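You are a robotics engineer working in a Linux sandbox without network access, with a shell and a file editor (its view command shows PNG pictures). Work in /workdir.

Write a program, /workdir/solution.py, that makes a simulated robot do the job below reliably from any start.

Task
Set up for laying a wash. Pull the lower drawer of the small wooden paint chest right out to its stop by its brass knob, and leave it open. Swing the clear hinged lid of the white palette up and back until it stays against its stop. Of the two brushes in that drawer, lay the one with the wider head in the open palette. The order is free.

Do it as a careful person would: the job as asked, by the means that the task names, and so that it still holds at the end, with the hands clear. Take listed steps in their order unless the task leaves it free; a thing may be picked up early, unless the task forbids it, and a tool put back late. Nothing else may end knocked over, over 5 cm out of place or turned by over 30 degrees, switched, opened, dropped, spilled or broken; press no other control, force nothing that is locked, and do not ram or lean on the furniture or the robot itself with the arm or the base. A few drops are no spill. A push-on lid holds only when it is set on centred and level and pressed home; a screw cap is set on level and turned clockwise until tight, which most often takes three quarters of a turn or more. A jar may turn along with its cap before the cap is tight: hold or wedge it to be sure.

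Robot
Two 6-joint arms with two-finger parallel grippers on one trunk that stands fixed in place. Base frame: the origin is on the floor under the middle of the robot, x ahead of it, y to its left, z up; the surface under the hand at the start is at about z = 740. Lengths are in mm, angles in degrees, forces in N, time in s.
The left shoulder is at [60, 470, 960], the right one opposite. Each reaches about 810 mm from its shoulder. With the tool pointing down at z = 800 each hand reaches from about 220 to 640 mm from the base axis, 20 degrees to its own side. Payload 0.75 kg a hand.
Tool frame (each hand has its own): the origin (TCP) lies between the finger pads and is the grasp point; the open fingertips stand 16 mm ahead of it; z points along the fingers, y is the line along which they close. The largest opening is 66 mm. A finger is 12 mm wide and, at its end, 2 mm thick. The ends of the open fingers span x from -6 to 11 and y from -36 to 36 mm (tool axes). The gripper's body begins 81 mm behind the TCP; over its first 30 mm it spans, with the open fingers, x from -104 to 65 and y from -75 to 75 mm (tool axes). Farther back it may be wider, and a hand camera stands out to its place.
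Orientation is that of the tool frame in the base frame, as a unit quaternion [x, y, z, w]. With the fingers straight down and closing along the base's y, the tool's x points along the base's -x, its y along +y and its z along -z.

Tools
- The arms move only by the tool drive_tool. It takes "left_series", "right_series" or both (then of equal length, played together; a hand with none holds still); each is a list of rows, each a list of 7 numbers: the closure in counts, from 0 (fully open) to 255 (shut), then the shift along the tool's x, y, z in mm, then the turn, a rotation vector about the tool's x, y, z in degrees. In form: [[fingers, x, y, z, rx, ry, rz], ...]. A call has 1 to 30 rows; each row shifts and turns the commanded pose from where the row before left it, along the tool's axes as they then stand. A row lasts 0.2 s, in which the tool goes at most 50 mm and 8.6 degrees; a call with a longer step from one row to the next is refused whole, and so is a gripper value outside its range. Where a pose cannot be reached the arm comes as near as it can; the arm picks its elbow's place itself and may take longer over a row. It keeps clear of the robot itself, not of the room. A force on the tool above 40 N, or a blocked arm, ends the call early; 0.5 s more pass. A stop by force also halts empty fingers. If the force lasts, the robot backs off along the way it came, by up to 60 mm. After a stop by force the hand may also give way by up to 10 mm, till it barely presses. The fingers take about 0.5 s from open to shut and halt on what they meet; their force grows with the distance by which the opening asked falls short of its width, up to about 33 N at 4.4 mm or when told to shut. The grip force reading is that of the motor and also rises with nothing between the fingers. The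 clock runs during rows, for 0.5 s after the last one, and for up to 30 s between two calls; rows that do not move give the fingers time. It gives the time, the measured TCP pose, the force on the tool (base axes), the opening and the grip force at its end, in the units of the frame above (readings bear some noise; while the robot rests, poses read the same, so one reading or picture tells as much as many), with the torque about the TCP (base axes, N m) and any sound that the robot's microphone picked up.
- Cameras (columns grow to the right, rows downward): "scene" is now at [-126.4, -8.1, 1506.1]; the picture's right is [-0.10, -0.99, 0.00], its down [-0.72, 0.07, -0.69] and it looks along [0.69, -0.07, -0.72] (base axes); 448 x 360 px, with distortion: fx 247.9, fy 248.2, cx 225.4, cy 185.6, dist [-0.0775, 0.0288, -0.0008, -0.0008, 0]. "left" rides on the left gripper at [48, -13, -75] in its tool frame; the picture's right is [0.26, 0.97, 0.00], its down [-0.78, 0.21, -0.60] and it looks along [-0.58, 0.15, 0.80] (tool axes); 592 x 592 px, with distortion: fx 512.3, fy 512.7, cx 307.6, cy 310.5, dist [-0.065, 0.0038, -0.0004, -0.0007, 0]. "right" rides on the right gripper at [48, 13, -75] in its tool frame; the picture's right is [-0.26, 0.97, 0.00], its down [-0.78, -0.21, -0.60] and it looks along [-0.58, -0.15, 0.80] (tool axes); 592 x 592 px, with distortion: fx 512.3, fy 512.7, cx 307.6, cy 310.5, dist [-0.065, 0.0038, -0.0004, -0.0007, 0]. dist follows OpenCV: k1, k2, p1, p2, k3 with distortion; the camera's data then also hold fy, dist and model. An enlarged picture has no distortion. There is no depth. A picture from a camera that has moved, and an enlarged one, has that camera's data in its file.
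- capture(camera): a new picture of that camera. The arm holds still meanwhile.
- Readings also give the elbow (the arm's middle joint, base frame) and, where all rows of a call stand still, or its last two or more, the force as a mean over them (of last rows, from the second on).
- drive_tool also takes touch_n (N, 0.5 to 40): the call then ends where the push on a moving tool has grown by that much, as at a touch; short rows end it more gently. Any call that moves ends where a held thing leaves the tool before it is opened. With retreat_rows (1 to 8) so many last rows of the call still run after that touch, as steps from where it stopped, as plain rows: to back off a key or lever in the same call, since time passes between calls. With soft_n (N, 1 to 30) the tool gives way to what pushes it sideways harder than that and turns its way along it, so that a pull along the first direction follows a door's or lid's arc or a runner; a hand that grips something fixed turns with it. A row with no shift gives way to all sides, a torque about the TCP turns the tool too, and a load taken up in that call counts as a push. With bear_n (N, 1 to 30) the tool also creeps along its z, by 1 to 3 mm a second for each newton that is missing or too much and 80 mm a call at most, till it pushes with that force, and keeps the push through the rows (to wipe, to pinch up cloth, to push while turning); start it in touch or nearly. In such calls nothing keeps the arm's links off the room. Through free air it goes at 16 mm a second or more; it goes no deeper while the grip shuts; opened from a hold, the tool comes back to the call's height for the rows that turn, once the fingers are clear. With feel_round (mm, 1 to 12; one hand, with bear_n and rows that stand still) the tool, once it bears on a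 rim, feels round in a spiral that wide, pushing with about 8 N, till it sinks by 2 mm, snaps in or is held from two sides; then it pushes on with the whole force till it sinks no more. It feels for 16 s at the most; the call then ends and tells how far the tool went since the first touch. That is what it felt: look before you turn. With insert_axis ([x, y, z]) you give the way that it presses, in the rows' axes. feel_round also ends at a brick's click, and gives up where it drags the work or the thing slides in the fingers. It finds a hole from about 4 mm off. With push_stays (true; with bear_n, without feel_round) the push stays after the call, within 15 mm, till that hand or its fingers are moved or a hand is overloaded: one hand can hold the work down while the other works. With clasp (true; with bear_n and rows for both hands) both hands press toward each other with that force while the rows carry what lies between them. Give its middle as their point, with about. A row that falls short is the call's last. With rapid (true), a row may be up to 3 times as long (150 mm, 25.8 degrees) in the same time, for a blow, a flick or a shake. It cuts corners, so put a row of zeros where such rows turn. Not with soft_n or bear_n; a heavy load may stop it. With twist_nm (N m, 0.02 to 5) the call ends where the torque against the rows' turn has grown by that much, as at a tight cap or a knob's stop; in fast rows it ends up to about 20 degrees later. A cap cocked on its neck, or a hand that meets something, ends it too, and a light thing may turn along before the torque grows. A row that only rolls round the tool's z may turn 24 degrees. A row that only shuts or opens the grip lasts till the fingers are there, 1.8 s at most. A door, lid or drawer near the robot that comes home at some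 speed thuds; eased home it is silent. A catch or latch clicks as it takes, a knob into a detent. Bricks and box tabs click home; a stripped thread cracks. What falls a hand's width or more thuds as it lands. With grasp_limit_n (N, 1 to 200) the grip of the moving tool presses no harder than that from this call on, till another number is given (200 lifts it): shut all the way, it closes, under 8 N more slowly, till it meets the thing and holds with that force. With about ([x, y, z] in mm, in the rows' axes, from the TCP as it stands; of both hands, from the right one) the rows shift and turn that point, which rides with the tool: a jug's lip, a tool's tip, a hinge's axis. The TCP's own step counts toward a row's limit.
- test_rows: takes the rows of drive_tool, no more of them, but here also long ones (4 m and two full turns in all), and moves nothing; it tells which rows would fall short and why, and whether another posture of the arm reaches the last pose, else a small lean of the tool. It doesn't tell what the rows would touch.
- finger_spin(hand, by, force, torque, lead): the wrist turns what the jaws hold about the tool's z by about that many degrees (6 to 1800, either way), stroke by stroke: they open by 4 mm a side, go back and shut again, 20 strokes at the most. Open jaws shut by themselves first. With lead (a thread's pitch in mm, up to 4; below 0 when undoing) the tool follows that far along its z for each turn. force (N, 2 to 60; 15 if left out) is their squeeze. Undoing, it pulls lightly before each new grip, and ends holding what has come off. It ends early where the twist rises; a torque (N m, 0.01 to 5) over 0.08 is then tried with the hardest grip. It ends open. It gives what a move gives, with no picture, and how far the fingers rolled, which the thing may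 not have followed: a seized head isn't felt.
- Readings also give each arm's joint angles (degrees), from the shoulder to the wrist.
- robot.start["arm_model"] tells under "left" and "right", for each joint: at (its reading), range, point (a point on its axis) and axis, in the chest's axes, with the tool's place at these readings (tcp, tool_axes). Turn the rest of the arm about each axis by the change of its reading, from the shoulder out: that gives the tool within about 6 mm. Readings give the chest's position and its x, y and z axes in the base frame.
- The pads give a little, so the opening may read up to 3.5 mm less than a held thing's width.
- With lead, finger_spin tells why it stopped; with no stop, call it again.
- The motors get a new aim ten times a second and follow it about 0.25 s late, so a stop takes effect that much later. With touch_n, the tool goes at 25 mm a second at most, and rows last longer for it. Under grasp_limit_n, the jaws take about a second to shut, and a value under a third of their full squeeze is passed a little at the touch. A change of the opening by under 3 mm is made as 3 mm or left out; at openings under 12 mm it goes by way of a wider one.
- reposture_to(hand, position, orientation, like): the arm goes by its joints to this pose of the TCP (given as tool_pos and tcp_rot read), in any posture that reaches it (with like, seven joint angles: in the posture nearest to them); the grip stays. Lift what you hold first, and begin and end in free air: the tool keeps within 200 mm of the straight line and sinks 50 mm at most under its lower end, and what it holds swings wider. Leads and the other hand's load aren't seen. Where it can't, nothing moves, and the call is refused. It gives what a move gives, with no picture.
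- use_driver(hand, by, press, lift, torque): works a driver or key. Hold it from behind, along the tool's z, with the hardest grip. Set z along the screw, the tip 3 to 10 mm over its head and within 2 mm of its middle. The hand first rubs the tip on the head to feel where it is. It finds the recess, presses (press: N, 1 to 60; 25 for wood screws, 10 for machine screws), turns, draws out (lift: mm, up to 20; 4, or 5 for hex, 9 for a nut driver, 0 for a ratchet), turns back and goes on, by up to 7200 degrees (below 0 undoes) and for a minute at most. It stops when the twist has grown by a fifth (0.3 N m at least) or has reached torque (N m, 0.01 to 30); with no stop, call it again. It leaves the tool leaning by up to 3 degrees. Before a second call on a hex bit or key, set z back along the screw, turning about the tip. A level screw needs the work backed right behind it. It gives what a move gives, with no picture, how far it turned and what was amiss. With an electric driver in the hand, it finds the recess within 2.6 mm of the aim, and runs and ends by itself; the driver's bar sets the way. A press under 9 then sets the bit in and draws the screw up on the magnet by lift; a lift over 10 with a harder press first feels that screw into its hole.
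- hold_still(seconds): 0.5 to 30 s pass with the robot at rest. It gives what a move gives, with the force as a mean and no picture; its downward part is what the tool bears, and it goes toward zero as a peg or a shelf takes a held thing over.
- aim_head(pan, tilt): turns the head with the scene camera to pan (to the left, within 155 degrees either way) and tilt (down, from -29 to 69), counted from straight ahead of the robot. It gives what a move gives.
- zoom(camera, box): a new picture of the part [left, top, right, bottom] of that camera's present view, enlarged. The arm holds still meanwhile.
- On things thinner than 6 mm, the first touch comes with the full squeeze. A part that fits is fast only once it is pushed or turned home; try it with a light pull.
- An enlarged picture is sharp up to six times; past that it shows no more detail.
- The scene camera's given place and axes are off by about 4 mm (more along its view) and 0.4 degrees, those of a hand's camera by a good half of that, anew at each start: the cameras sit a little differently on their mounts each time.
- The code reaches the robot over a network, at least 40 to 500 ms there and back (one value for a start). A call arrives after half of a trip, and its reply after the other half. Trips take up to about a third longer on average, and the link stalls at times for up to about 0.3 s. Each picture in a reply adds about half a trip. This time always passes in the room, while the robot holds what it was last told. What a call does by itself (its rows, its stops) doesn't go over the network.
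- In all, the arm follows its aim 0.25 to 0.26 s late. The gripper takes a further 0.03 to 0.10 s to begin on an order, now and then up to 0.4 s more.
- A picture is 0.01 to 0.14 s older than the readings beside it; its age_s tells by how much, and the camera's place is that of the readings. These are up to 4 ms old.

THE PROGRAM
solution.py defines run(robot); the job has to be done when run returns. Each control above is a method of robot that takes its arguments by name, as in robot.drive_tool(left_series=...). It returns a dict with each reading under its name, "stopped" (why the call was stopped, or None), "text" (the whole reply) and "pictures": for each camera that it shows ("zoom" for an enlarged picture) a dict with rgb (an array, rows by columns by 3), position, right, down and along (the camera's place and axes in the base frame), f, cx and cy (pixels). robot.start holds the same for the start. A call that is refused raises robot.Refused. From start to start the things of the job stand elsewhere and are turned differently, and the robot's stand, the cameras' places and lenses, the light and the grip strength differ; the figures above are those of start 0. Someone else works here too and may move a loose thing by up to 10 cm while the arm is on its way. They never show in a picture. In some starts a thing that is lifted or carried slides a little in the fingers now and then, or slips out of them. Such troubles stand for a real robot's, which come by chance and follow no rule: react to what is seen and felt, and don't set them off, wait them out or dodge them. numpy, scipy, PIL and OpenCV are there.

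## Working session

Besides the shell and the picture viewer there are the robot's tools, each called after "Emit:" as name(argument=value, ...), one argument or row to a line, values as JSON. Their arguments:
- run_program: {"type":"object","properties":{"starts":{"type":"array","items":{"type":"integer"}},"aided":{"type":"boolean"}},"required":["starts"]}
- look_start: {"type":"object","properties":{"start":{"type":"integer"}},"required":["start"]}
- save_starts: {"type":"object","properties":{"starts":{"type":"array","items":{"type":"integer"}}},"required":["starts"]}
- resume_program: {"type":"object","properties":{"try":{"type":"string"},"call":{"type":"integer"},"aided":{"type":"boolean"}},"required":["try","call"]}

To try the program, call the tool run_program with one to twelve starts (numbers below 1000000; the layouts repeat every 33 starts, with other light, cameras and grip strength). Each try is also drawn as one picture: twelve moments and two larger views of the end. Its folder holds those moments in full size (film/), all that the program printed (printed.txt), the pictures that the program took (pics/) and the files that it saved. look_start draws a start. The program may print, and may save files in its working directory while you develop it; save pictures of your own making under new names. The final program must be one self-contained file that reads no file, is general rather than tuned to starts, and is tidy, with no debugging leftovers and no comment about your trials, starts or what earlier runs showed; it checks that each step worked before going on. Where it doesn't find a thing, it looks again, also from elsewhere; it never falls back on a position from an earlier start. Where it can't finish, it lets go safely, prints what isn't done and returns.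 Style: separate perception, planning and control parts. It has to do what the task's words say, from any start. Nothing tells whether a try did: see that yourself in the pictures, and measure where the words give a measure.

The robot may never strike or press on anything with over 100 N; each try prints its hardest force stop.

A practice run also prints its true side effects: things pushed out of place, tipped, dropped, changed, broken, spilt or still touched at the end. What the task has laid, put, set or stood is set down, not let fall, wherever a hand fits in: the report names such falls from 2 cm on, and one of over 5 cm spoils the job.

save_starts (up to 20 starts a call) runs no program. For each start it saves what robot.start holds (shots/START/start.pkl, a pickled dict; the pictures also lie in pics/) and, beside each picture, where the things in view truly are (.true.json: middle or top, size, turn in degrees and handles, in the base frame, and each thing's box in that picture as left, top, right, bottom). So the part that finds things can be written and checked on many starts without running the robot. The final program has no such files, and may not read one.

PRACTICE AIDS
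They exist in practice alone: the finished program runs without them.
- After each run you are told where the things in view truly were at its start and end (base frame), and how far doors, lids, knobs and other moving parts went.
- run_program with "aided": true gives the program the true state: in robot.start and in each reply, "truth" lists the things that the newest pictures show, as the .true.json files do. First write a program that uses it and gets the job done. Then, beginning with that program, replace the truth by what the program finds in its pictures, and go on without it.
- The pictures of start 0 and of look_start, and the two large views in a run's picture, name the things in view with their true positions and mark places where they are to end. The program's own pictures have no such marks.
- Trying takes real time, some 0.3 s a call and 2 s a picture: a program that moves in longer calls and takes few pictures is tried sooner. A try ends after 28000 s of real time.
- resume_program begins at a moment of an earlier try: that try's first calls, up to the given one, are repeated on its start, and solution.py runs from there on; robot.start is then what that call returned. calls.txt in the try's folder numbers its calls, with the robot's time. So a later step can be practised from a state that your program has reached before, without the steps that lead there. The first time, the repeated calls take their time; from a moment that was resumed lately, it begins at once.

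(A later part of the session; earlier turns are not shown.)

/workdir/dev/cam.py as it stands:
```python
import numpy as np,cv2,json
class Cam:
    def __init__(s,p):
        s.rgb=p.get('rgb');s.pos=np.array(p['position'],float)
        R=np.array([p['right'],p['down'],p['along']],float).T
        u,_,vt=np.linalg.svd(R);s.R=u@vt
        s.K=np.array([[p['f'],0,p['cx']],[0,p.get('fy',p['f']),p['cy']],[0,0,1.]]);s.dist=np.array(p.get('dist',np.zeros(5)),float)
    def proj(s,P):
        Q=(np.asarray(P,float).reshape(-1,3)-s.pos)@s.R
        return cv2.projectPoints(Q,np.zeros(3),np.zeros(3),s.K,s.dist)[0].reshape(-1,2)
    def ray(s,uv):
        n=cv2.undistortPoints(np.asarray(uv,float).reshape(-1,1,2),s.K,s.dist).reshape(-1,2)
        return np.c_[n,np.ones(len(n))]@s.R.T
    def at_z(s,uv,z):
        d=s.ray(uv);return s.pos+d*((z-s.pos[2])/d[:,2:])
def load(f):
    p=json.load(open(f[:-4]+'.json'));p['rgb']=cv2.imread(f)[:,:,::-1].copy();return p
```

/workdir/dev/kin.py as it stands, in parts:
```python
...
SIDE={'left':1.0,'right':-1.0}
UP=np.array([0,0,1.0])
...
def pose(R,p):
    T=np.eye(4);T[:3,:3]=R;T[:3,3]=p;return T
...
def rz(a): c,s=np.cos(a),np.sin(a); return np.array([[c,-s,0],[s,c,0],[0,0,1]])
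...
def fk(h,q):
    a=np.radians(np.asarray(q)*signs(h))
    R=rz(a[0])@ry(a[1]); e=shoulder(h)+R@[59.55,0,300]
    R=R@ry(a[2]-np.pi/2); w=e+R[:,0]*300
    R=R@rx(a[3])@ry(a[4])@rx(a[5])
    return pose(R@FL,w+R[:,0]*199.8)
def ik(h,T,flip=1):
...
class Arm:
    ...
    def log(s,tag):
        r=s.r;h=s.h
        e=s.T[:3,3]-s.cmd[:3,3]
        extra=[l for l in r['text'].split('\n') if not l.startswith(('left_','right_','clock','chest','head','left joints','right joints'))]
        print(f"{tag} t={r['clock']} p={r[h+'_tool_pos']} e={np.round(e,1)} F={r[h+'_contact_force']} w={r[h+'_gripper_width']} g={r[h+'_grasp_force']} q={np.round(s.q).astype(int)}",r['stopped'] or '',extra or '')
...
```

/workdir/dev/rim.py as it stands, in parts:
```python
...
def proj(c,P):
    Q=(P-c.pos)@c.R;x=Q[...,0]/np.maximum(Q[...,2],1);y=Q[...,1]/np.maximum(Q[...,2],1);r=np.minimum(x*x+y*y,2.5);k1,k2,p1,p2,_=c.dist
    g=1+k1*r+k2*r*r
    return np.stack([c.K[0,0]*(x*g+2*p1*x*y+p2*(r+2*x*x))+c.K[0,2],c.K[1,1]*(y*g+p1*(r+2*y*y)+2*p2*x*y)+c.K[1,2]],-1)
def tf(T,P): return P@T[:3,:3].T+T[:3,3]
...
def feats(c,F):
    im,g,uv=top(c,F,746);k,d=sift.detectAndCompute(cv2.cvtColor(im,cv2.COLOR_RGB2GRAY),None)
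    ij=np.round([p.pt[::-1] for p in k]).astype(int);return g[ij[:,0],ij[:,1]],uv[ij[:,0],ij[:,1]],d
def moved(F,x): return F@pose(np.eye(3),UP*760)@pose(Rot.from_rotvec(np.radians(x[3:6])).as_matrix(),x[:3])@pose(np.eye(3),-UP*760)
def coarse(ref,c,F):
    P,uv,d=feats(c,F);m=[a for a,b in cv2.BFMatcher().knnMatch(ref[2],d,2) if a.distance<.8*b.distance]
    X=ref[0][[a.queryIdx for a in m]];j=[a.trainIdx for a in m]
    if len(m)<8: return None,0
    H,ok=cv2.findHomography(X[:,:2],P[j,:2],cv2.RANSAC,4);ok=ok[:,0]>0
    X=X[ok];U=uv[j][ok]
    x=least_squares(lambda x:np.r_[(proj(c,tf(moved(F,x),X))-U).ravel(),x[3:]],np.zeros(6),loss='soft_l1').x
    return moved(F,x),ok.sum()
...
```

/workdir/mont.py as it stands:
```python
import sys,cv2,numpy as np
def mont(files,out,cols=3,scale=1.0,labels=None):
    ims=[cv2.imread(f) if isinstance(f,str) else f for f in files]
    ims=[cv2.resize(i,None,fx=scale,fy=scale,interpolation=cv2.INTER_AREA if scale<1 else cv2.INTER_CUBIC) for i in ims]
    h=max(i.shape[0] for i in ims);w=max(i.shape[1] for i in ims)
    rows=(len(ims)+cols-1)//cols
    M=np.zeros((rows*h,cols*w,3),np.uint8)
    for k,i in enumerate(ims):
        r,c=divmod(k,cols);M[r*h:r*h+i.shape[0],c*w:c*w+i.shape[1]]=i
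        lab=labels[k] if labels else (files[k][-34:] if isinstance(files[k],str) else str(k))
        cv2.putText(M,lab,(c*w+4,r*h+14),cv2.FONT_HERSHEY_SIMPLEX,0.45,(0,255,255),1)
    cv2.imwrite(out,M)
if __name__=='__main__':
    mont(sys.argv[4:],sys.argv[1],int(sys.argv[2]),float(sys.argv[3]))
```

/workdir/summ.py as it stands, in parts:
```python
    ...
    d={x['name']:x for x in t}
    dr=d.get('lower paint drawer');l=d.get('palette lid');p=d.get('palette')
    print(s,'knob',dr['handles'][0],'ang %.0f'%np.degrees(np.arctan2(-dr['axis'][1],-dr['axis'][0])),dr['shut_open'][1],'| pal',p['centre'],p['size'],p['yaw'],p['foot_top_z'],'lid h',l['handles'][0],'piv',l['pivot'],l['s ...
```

View /workdir/v/a.png

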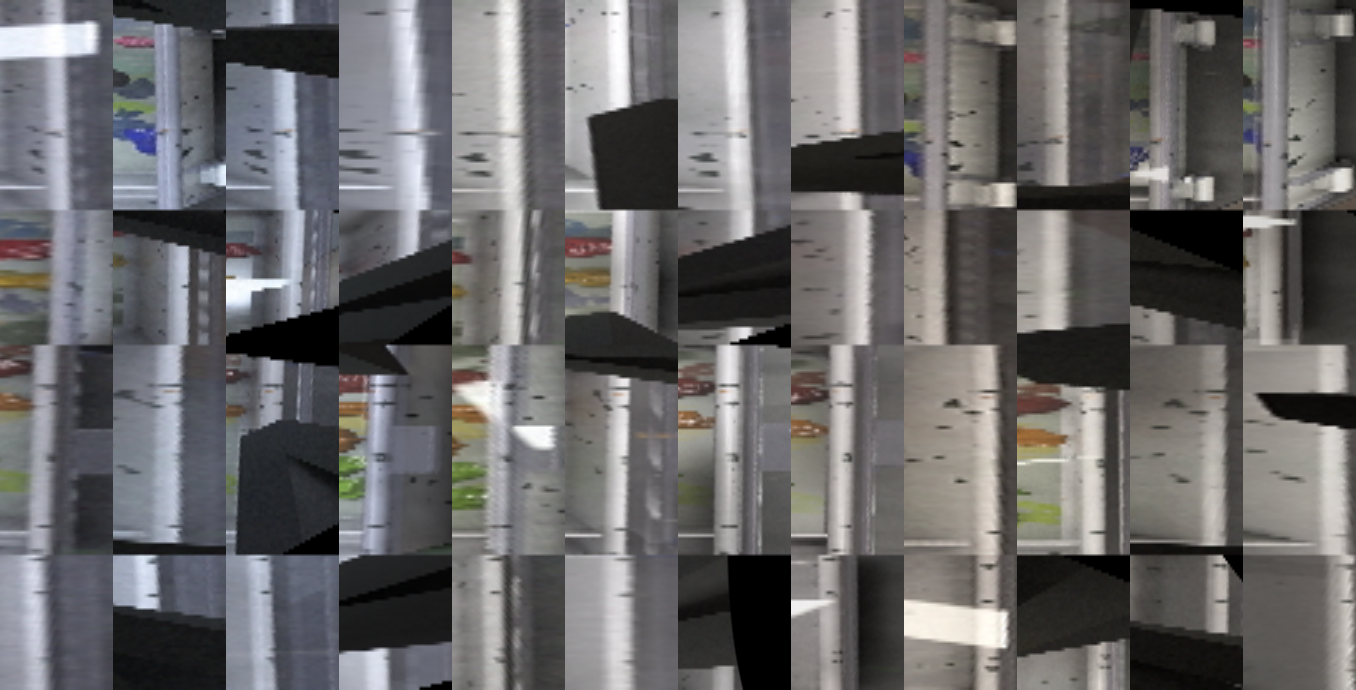

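```bash
cd /workdir; cat > dev/rim2.py <<'E'
from rim import *
import glob,pickle
from scipy.ndimage import uniform_filter1d,median_filter
def sides(hx,hy,z):
    for n,a,b in (((1,0,0),hx,hy),((-1,0,0),hx,hy),((0,1,0),hy,hx),((0,-1,0),hy,hx)):
        n=np.array(n,float);yield n*a+UP*z+np.arange(-b+15,b-14,2)[:,None]*np.cross(UP,n),n
def ridge(c,F,w,hx,hy,z=771):
    gray=np.log(c.rgb.min(2).astype(np.float32)+15);t=np.arange(-12,12.1,.25);out=[]
    for P,n in sides(hx,hy,z):
        uv=proj(c,tf(F,P[:,None]+n*t[:,None])).astype(np.float32)
        s=cv2.remap(gray,uv[...,0],uv[...,1],cv2.INTER_LINEAR,borderValue=np.nan)
        for i in range(0,len(P)-5,5):
            p=np.median(s[i:i+5],0)
            if np.isnan(p).any(): continue
            g=gaussian_filter1d(p,2.5,order=1)*4
            sc=np.max([np.sqrt(np.clip(np.roll(g,k),0,None)*np.clip(-np.roll(g,-k),0,None)) for k in (7,8,9,10,11)],0)*(abs(t)<=w)
            k=np.argmax(gaussian_filter1d(sc,1.5))
            if sc[k]>.03: out.append([*uv[i+2,k],*n[:2]])
    return np.array(out)
def resid(c,F,o,d,hx,hy,z=771):
    I=np.linalg.inv(F);p=tf(I,c.pos);d=d@I[:3,:3].T;X=p+d*((z-p[2])/d[:,2:])
    return (X[:,:2]*o[:,2:]).sum(1)-abs(o[:,2:])@[hx,hy]
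def fine(c,F,hx=104.5,hy=153.5,dof=[0,1,2,3,4,5]):
    for w in (7,3):
        o=ridge(c,F,w,hx,hy);d=c.ray(o[:,:2]);E=np.eye(6)[dof]
        s=least_squares(lambda x:np.r_[resid(c,moved(F,x@E),o,d,hx,hy),(x@E)*[.03,.03,.03,.1,.1,.1]],np.zeros(len(dof)),loss='soft_l1',f_scale=.3)
        F=moved(F,s.x@E)
    cov=np.linalg.inv(s.jac.T@s.jac)
    return F,o,np.median(abs(s.fun)),cov
if __name__=='__main__':
    D=[]
    for d in sorted(glob.glob('runs/025_*')):
        tr=json.load(open(d+'/truth.json'))['palette'];F=pose(rz(np.radians(tr['yaw'])),[*tr['centre'][:2],0])
        z=Cam(load(glob.glob(d+'/pics/*zoom.png')[0]));Fz,o,e,_=fine(z,F);ref=feats(z,Fz);print(d,len(o),round(e,2),np.round(tf(Fz,UP*771)-tf(F,UP*771),1))
        fs=[f for f in sorted(glob.glob(d+'/pics/*t.png')) if '/000' not in f];es=[]
        for f,l in zip(fs,json.load(open(d+'/log.json'))):
            c=Cam(load(f));G,n=coarse(ref,c,F)
            if n<20: continue
            G,o,e,cov=fine(c,G);c.rgb=None;es.append((len(o),e))
            D.append(dict(l,run=d,c=c,G=G,F=F,o=o,cov=cov))
        print(np.percentile(es,[0,50,100],axis=0).round(2).tolist())
    pickle.dump(D,open('v/cal.pkl','wb'))
    for hx in (103.5,104,104.5,105,105.5):
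        print(hx,sum(least_squares(lambda x:resid(v['c'],moved(v['G'],x),v['o'],v['c'].ray(v['o'][:,:2]),hx,153.5),np.zeros(6),loss='soft_l1',f_scale=.3).cost for v in D))
E
python3 dev/rim2.py
cat > dev/errm.py <<'E'
from rim2 import *
np.set_printoptions(suppress=True,linewidth=200,precision=2)
D=pickle.load(open('v/cal.pkl','rb'))
def axes(h,q):
    T=fk(h,q);A=[];V=[]
    for i in range(6):
        U=fk(h,q+np.eye(6)[i]*.01);A.append(Rot.from_matrix(U[:3,:3]@T[:3,:3].T).as_rotvec()/np.radians(.01));V.append(((U-T)@[-5,0,-110,1])[2]/np.radians(.01))
    return np.array(V)/[1,400,400,90,90,5]
for v in D:
    v['q']=ik(v['h'],np.array(v['T']),np.sign(v['q'][4]));v['g']=axes(v['h'],v['q']);v['d']=v['c'].ray(v['o'][:,:2])
def true(v,x,m):
    dq=x[:6].copy()
    if 'c' in m: dq-=x[6:12]*v['g']
    if 'b' in m: dq-=x[12:18]*np.tanh(v['g']*10)
    if 's' in m: dq+=x[30:36]*v['q']/100
    T=fk(v['h'],v['q']+dq)
    if 'm' in m: T=T@pose(Rot.from_rotvec(np.radians(x[21:24])).as_matrix(),x[18:21])
    return T
if __name__=='__main__':
  for run in sorted({v['run'] for v in D}):
    for h in SIDE:
        V=[v for v in D if v['run']==run and v['h']==h]
        print(run,h,len(V))
        for m in ('','m','mc','mcb','mcs'):
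            def err(x):
                E=[]
                for v in V:
                    G=fk(h,v['q'])@np.linalg.inv(true(v,x,m))@moved(v['F'],x[24:30]*[1,1,1,0,0,1])
                    X=np.linalg.inv(v['G'])@G;E.append(np.r_[tf(X,UP*760)-UP*760,np.degrees(Rot.from_matrix(X[:3,:3]).as_rotvec())])
                return np.array(E)
            s=least_squares(lambda x:np.r_[(err(x)*[1,1,.7,2,2,4]).ravel(),x*np.r_[[.1]*18,[.3]*3,[.5]*3,[1]*6,[.1]*6]],np.zeros(36),loss='soft_l1')
            print(' ',m.ljust(4),np.sqrt((err(s.x)**2).mean(0)),s.x[:6],*([s.x[7:12],s.x[18:24]] if m=='mc' else []))
E
python3 dev/errm.py
```

```text
runs/025_start16 85 0.03 [-5.9  2.5  5.2]
[[51.0, 0.01], [67.5, 0.06], [84.0, 0.26]]
runs/025_start18 88 0.03 [-2.8  1.9  5.1]
[[48.0, 0.02], [65.5, 0.05], [88.0, 0.2]]
runs/025_start25 88 0.07 [-7.   8.  12.6]
[[47.0, 0.01], [69.5, 0.07], [87.0, 0.25]]
103.5 380.530487702289
104 333.6227791979592
104.5 303.9634960511181
105 300.45550727349735
105.5 327.786703893059
runs/025_start16 left 16
       [1.6  0.72 0.99 0.37 0.41 0.32] [-0.36  0.41 -0.49  0.11  2.31  2.4 ]
  m    [0.44 0.94 1.03 0.34 0.31 0.32] [-0.4   0.11 -0.4   0.03  2.29  1.95]
  mc   [0.45 0.74 0.95 0.39 0.34 0.32] [-0.49  0.67 -0.02  0.06  2.32  1.88] [-0.33 -1.   -0.12  0.45  0.06] [-2.8   2.27  5.06  0.13  0.12 -0.07]
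  mcb  [0.43 0.59 0.95 0.42 0.34 0.32] [-0.48  0.35 -0.19  0.05  2.28  1.89]
  mcs  [0.4  0.72 0.94 0.39 0.33 0.3 ] [0.59 1.21 0.1  0.04 1.92 1.88]
runs/025_start16 right 16
       [1.79 1.35 1.17 0.33 0.12 0.14] [-0.25  0.34  0.21  2.43 -2.76 -0.08]
  m    [0.58 0.34 0.57 0.17 0.15 0.11] [-0.21  0.14  0.16  2.6  -2.47 -0.69]
  mc   [0.53 0.39 0.49 0.16 0.19 0.1 ] [-0.2  -0.49  0.81  2.53 -2.42 -0.58] [ 0.46 -0.6   0.03 -0.28 -0.03] [-1.7  -2.07  1.72  0.17 -0.23 -0.02]
  mcb  [0.54 0.34 0.51 0.17 0.19 0.09] [-0.2  -0.24  0.37  2.53 -2.43 -0.57]
  mcs  [0.45 0.3  0.36 0.17 0.19 0.08] [-0.02  0.34  2.34  2.56 -2.39 -0.67]
runs/025_start18 left 16
       [1.57 1.17 3.39 0.38 1.24 0.11] [-1.71  1.04 -1.53  3.62  2.95 -0.01]
  m    [1.34 0.94 3.35 0.17 1.21 0.08] [-1.6   0.53 -0.76  3.52  2.41  0.91]
  mc   [1.34 0.94 3.28 0.18 1.22 0.08] [-1.61  0.86 -0.51  3.54  2.45  0.92] [-0.21 -0.56 -0.09  0.18  0.15] [-1.85 -1.35  7.23  0.17  0.17 -0.04]
  mcb  [1.29 0.93 3.29 0.18 1.2  0.08] [-1.61  0.44 -0.44  3.54  2.45  0.89]
  mcs  [1.28 0.95 3.1  0.21 1.21 0.1 ] [-0.73  3.73 -1.08  3.57  2.33  0.83]
runs/025_start18 right 16
       [1.41 1.22 1.27 0.29 0.41 0.15] [ 0.62  0.55 -0.36 -1.31 -0.54  0.83]
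  m    [1.02 0.65 1.15 0.2  0.29 0.09] [ 0.6   0.23 -0.11 -1.25 -0.5   0.49]
  mc   [1.04 0.63 1.08 0.19 0.31 0.08] [ 0.59  0.78 -0.82 -1.22 -0.49  0.44] [-0.33  0.79 -0.11 -0.14 -0.16] [-2.3  -2.4   0.21 -0.2   0.12  0.02]
  mcb  [1.04 0.59 1.08 0.2  0.31 0.08] [ 0.59  0.38 -0.45 -1.23 -0.48  0.46]
  mcs  [1.05 0.62 1.   0.2  0.28 0.08] [ 1.11  0.83  0.15 -1.18 -0.61  0.36]
runs/025_start25 left 16
       [0.58 1.09 0.87 0.29 0.37 0.19] [ 0.65  0.43 -0.1  -1.87 -0.6   3.62]
  m    [0.48 1.05 0.75 0.16 0.24 0.17] [ 0.69  0.16  0.17 -1.9  -0.7   4.54]
  mc   [0.47 1.05 0.73 0.16 0.24 0.17] [ 0.69  0.35  0.02 -1.89 -0.72  4.54] [-0.1   0.13 -0.24  0.   -0.08] [-0.98 -2.59  2.31  0.01  0.07 -0.16]
  mcb  [0.38 1.03 0.78 0.16 0.22 0.17] [ 0.7   0.19  0.02 -1.9  -0.74  4.6 ]
  mcs  [0.45 1.05 0.68 0.15 0.23 0.17] [ 0.53 -0.17  1.45 -1.86 -0.94  4.48]
runs/025_start25 right 16
       [1.34 2.73 1.99 0.37 0.58 0.32] [-0.12  0.27  0.02  0.33 -0.53 -2.54]
  m    [1.42 2.62 1.82 0.26 0.42 0.29] [-0.2   0.17  0.11  0.41 -0.58 -2.13]
  mc   [1.29 2.53 1.8  0.27 0.43 0.3 ] [-0.2   0.94 -1.22  0.43 -0.5  -2.12] [-0.46  1.54 -0.06 -0.34 -0.11] [-0.01  3.15  0.09  0.44  0.06 -0.08]
  mcb  [1.28 2.55 1.77 0.27 0.43 0.27] [-0.19  0.53 -0.42  0.41 -0.47 -2.03]
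  mcs  [1.04 2.36 1.64 0.26 0.45 0.31] [-0.36  5.2  -2.78  0.31 -0.47 -1.86]
```

```bash
cd /workdir
python3 - <<'E'
import sys;sys.path.insert(0,'dev')
from rim import *
import glob
for f,uv in (('runs/024_start4/pics/007_zoom.png',[[20,283],[430,283]]),('runs/024_start6/pics/006_zoom.png',[[150,238],[430,238]]),('runs/024_start6/pics/005_scene.png',[[300,244],[415,244]])):
    c=Cam(load(f));print(c.at_z(uv,833).round())
c=Cam(load('runs/024_start4/pics/006_scene.png'));print(c.at_z([[84,220],[381,220]],740).round())
E
ls runs/024_start6/film; python3 mont.py v/a.png 2 1 runs/024_start6/film/11* runs/022_start18/film/06*
```

```text
[[ 176.  204.  833.]
 [ 176. -175.  833.]]
[[177. 388. 833.]
 [175. 110. 833.]]
[[ 176. -217.  833.]
 [ 169. -556.  833.]]
[[ 261.  650.  740.]
 [ 261. -721.  740.]]
00_0s.png
01_0s.png
02_8s.png
03_8s.png
04_8s.png
05_8s.png
06_10s.png
07_10s.png
08_10s.png
09_10s.png
10_10s.png
11_10s.png
```

View /workdir/v/a.png

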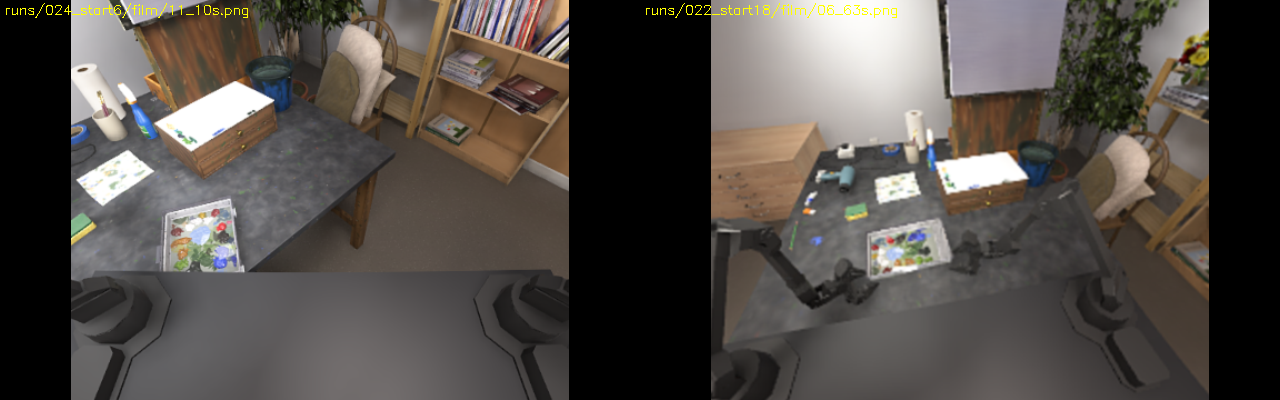

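```bash
cd /workdir
python3 - <<'E'
import json
print(json.load(open('runs/024_start13/truth.json')))
E
cat > dev/layouts.py <<'E'
import json,glob,cv2
from kin import *
def truth(s):
    tr={}
    for f in glob.glob('/workdir/shots/%d/pics/*.true.json'%s):
        j=json.load(open(f));j=j if isinstance(j,list) else j.get('things',j)
        tr.update({t['name']:t for t in j})
    return tr
def frames(s):
    tr=truth(s);p=tr['palette'];d=tr['lower paint drawer'];k=np.array(d['handles'][0]);v=np.array(d['centre'])-k
    return pose(rz(np.radians(p['yaw'])),[*p['centre'][:2],0]),pose(rz(np.arctan2(v[1],v[0])),[*k[:2],0])
if __name__=='__main__':
    ims=[]
    for s in range(35):
        im=np.full((230,280,3),255,np.uint8)
        if s<33:
            P,C=frames(s)
            def box(F,x0,x1,y0,y1,col):
                p=np.array([[x0,y0,0,1],[x1,y0,0,1],[x1,y1,0,1],[x0,y1,0,1]])@F.T
                cv2.polylines(im,[np.c_[140-p[:,1]/4,245-p[:,0]/4].round().astype(np.int32)],True,col)
            box(np.eye(4),0,176,-600,600,(0,0,0));box(P,-107,107,-156,156,(255,0,0));box(P,107,127,-30,30,(255,0,0));box(P,-222,-134,-161,161,(0,170,0))
            box(C,19,262,-195,195,(0,80,160));box(C,-136,19,-183,183,(0,0,255));box(C,-163,-136,-10,10,(0,0,255))
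            cv2.putText(im,str(s),(5,20),0,.6,(0,0,0))
        ims.append(im)
    cv2.imwrite('v/a.png',np.vstack([np.hstack(ims[i:i+5]) for i in range(0,35,5)]))
E
python3 dev/layouts.py
```

```text
{'lower paint drawer': {'name': 'lower paint drawer', 'centre': [734.0, -191.0, 769.0], 'handles': [[627.0, -200.0, 781.0]], 'moves': 'slides', 'axis': [-1.0, -0.08, 0.0], 'now': 0.0, 'shut_open': [0.0, 155.0]}, 'palette lid': {'name': 'palette lid', 'centre': [390.0, 104.0, 784.0], 'handles': [[490.0, 166.0, 780.0]], 'moves': 'turns', 'axis': [0.52, -0.85, 0.0], 'pivot': [291.0, 44.0, 753.0], 'now': -0.0, 'shut_open': [0.0, 109.0]}, 'palette': {'name': 'palette', 'centre': [387.0, 103.0, 756.0], 'size': [214.0, 312.0, 33.0], 'yaw': 32.0, 'tilt': 0, 'foot_top_z': [740.0, 773.0]}}
```

View /workdir/v/a.png

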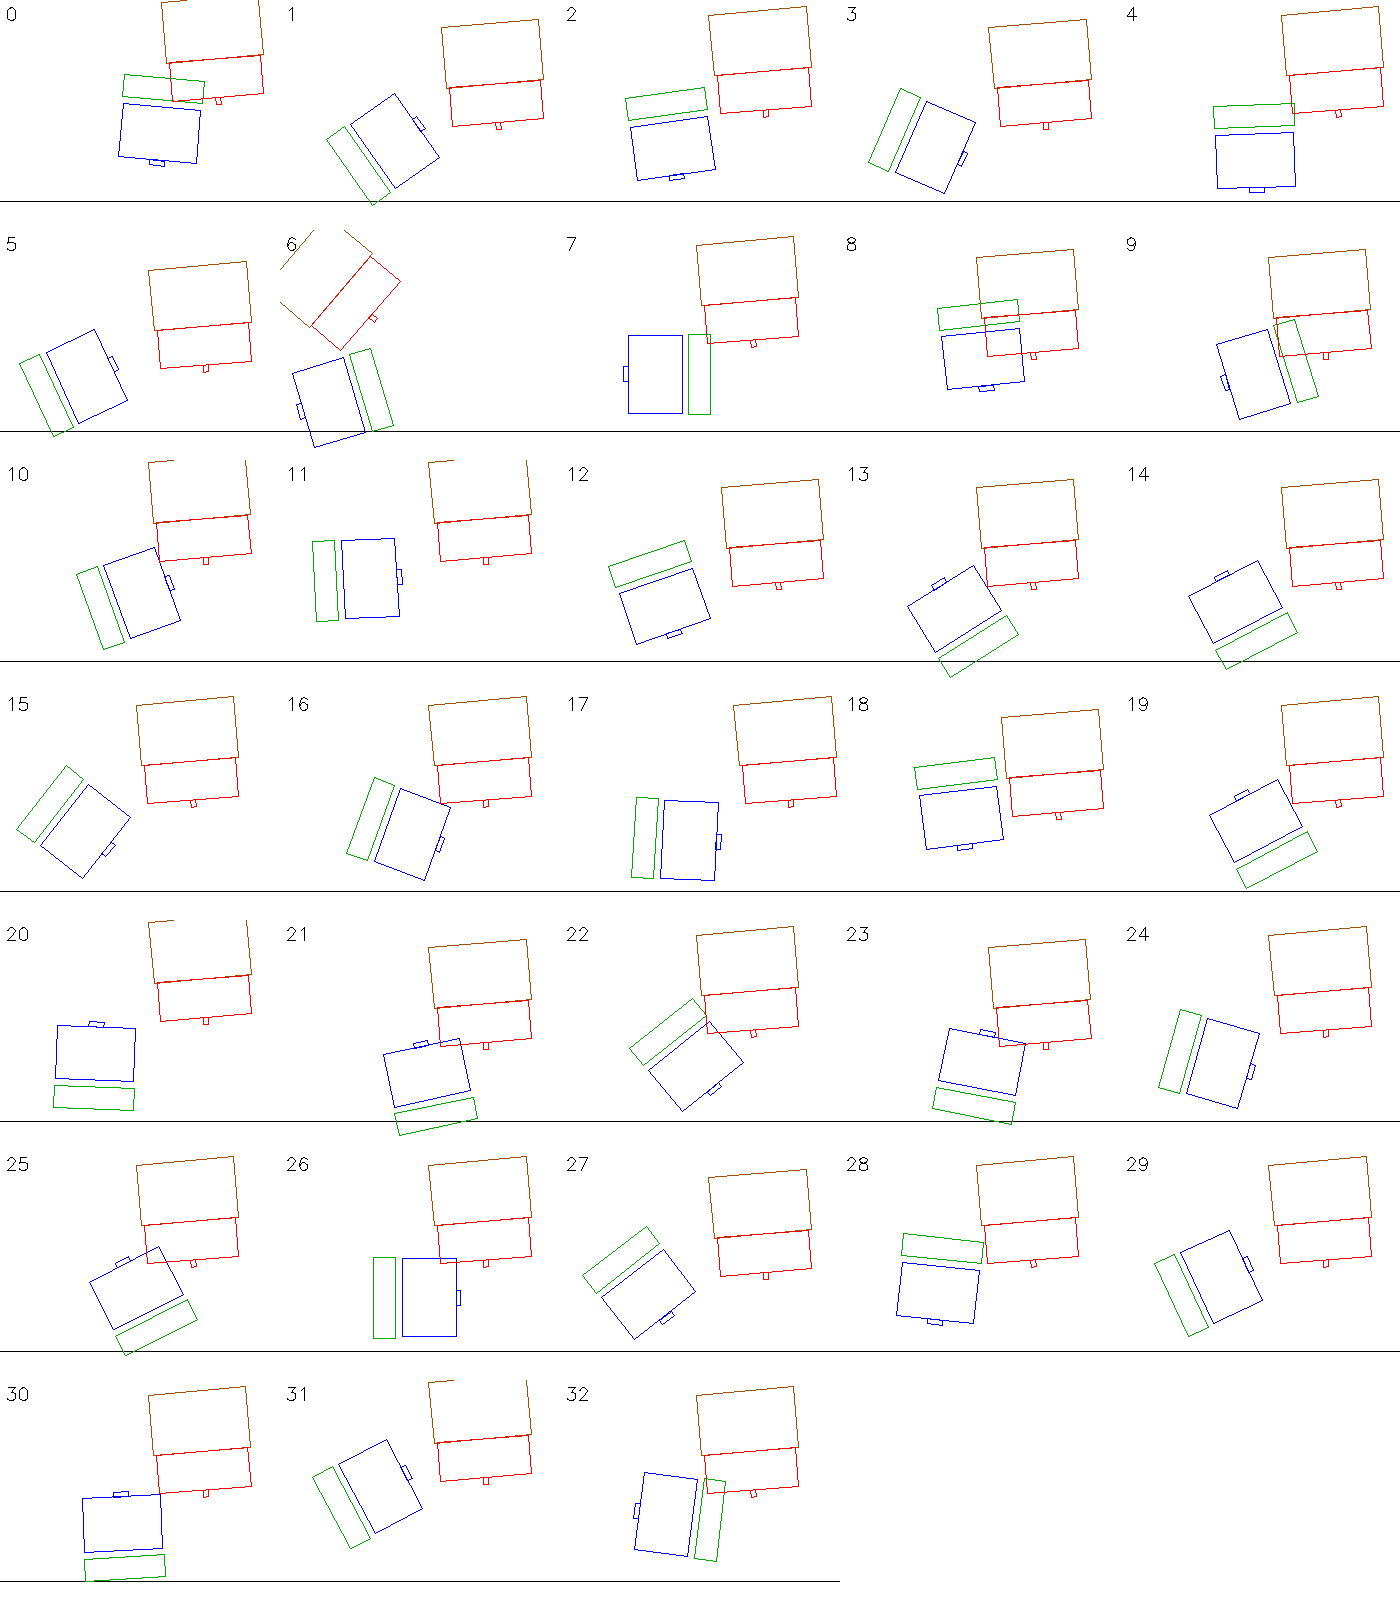

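```bash
cd /workdir
cat > dev/dims.py <<'E'
from errm import *
runs=sorted({v['run'] for v in D})
def res(x):
    out=[]
    for v in D:
        i=runs.index(v['run']);k=3+i*21;y=np.zeros(36);j=k+3+9*(v['h']=='left');y[:6]=x[j:j+6];y[18:21]=x[j+6:j+9]
        G=fk(v['h'],v['q'])@np.linalg.inv(true(v,y,'m'))@moved(v['F'],np.r_[x[k:k+2],0,0,0,x[k+2]])
        out.append(resid(v['c'],G,v['o'][::2],v['d'][::2],105+x[0],154+x[1],771+x[2]))
    return np.r_[np.concatenate(out),x[3:]*np.tile(np.r_[3,3,3,np.tile([.1]*6+[.6]*3,2)],3)]
s=least_squares(res,np.zeros(66),loss='soft_l1',f_scale=.3,max_nfev=40);print(s.x[:3]+[105,154,771],np.median(abs(s.fun)));print(s.x[3:].reshape(3,21))
E
time python3 dev/dims.py
```

```text
[105.28 153.95 772.52] 0.3049169254084063
[[-6.57 -1.32  1.21 -0.03 -0.1   0.06  2.62 -2.47 -0.89 -2.83 -3.06  2.71 -0.96 -0.12 -0.15  0.07  2.39  2.07 -0.94  1.54  2.8 ]
 [ 3.54 -1.45  0.38  0.92  0.01  0.11 -1.24 -0.48  0.05 -0.64 -2.55 -0.3  -1.42  0.19 -0.36  3.5   2.39  0.54 -0.09 -1.15  6.04]
 [ 0.97 -0.06 -0.31 -0.35 -0.19  0.32  0.45 -0.56 -2.33  1.61  1.6   0.06  0.55  0.38 -0.22 -1.88 -0.4   4.82  0.3  -3.68  0.08]]
real	0m27.308s
user	0m27.953s
sys	0m0.321s
```

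```bash
cd /workdir; cat > dev/dims.py <<'E'
from errm import *
for run in sorted({v['run'] for v in D}):
  for h in SIDE:
    V=[v for v in D if v['run']==run and v['h']==h]
    for m in ('m','mcb'):
        def per(x): return [resid(v['c'],fk(h,v['q'])@np.linalg.inv(true(v,x,m))@moved(v['F'],x[24:30]*[1,1,1,0,0,1]),v['o'][::2],v['d'][::2],105+x[30],154+x[31]) for v in V]
        pr=np.r_[[.05]*6,[.3]*12,[.3]*3,[2]*3,[.1]*6,0,0]
        x=np.zeros(32)
        for fs,ls in ((2,'soft_l1'),(.3,'cauchy')): x=least_squares(lambda x:np.r_[np.concatenate(per(x)),x*pr*.3],x,loss=ls,f_scale=fs,max_nfev=25).x
        print(run[-7:],h,m,np.median(abs(np.concatenate(per(x)))).round(2),'dims',x[30:]+[105,154],'mount',x[18:24],'pal',x[[24,25,26,29]],*([x[7:18]] if 'c' in m else []))
E
time python3 dev/dims.py
```

```text
start16 left m 0.26 dims [104.74 153.55] mount [-1.8   2.01  3.65  0.19  0.01 -0.  ] pal [-1.94 -3.61  3.07  0.9 ]
start16 left mcb 0.21 dims [105.49 154.72] mount [-0.72  1.82  4.91  0.2  -0.03 -0.  ] pal [-1.52 -2.8  -0.43  0.9 ] [ 0.   -0.45  0.56  0.39  0.06  0.   -0.   -0.   -0.02  0.01  0.04]
start16 right m 0.22 dims [105.58 154.41] mount [-1.96 -1.53  2.24  0.26 -0.07 -0.  ] pal [-5.58  1.2  -0.51  0.87]
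start16 right mcb 0.18 dims [105.95 154.78] mount [-1.68 -1.47  0.46  0.26 -0.03 -0.  ] pal [-6.79  1.31  1.03  0.96] [-0.19 -0.2  -0.15 -0.37 -0.2  -0.    0.01  0.    0.    0.04  0.07]
start18 left m 0.23 dims [105.97 154.87] mount [ 0.31 -1.9   2.58  0.14  0.19 -0.  ] pal [ 1.7  -1.85  4.65  1.01]
start18 left mcb 0.2 dims [106.01 154.97] mount [ 0.47 -1.69  0.58  0.16  0.23 -0.  ] pal [ 2.09 -2.34  7.82  0.96] [ 0.15 -0.42 -0.21 -0.23 -0.15 -0.   -0.01 -0.01  0.01  0.01  0.07]
start18 right m 0.19 dims [105.54 154.08] mount [-1.37 -3.07 -1.29 -0.17  0.22  0.  ] pal [ 0.14  0.15  2.18 -0.01]
start18 right mcb 0.15 dims [105.53 154.15] mount [-1.58 -2.9   0.46 -0.14  0.21  0.  ] pal [-0.05 -0.03  0.1  -0.05] [ 0.05 -0.06  0.18  0.33  0.21 -0.   -0.    0.01  0.01 -0.   -0.08]
start25 left m 0.2 dims [105.94 155.08] mount [ 1.71 -2.99 -1.01  0.03 -0.02 -0.  ] pal [ 0.1  -0.06  1.59 -0.72]
start25 left mcb 0.19 dims [105.98 155.21] mount [ 1.75 -3.24 -3.29  0.03  0.01 -0.  ] pal [ 0.04  0.07  4.75 -0.62] [ 0.05 -0.35  0.01 -0.22  0.02  0.    0.    0.01 -0.05  0.02 -0.01]
start25 right m 0.2 dims [104.46 152.97] mount [ 0.36  1.86  1.13  0.17  0.09 -0.  ] pal [ 0.37  0.2   0.14 -0.02]
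start25 right mcb 0.18 dims [104.76 153.42] mount [ 1.03  1.97 -0.51  0.13  0.1  -0.  ] pal [-0.33 -0.14  1.49 -0.05] [ 0.12  0.19 -0.18  0.05 -0.   -0.   -0.01 -0.01  0.02 -0.03 -0.02]
real	0m21.846s
user	0m41.329s
sys	0m0.125s
```

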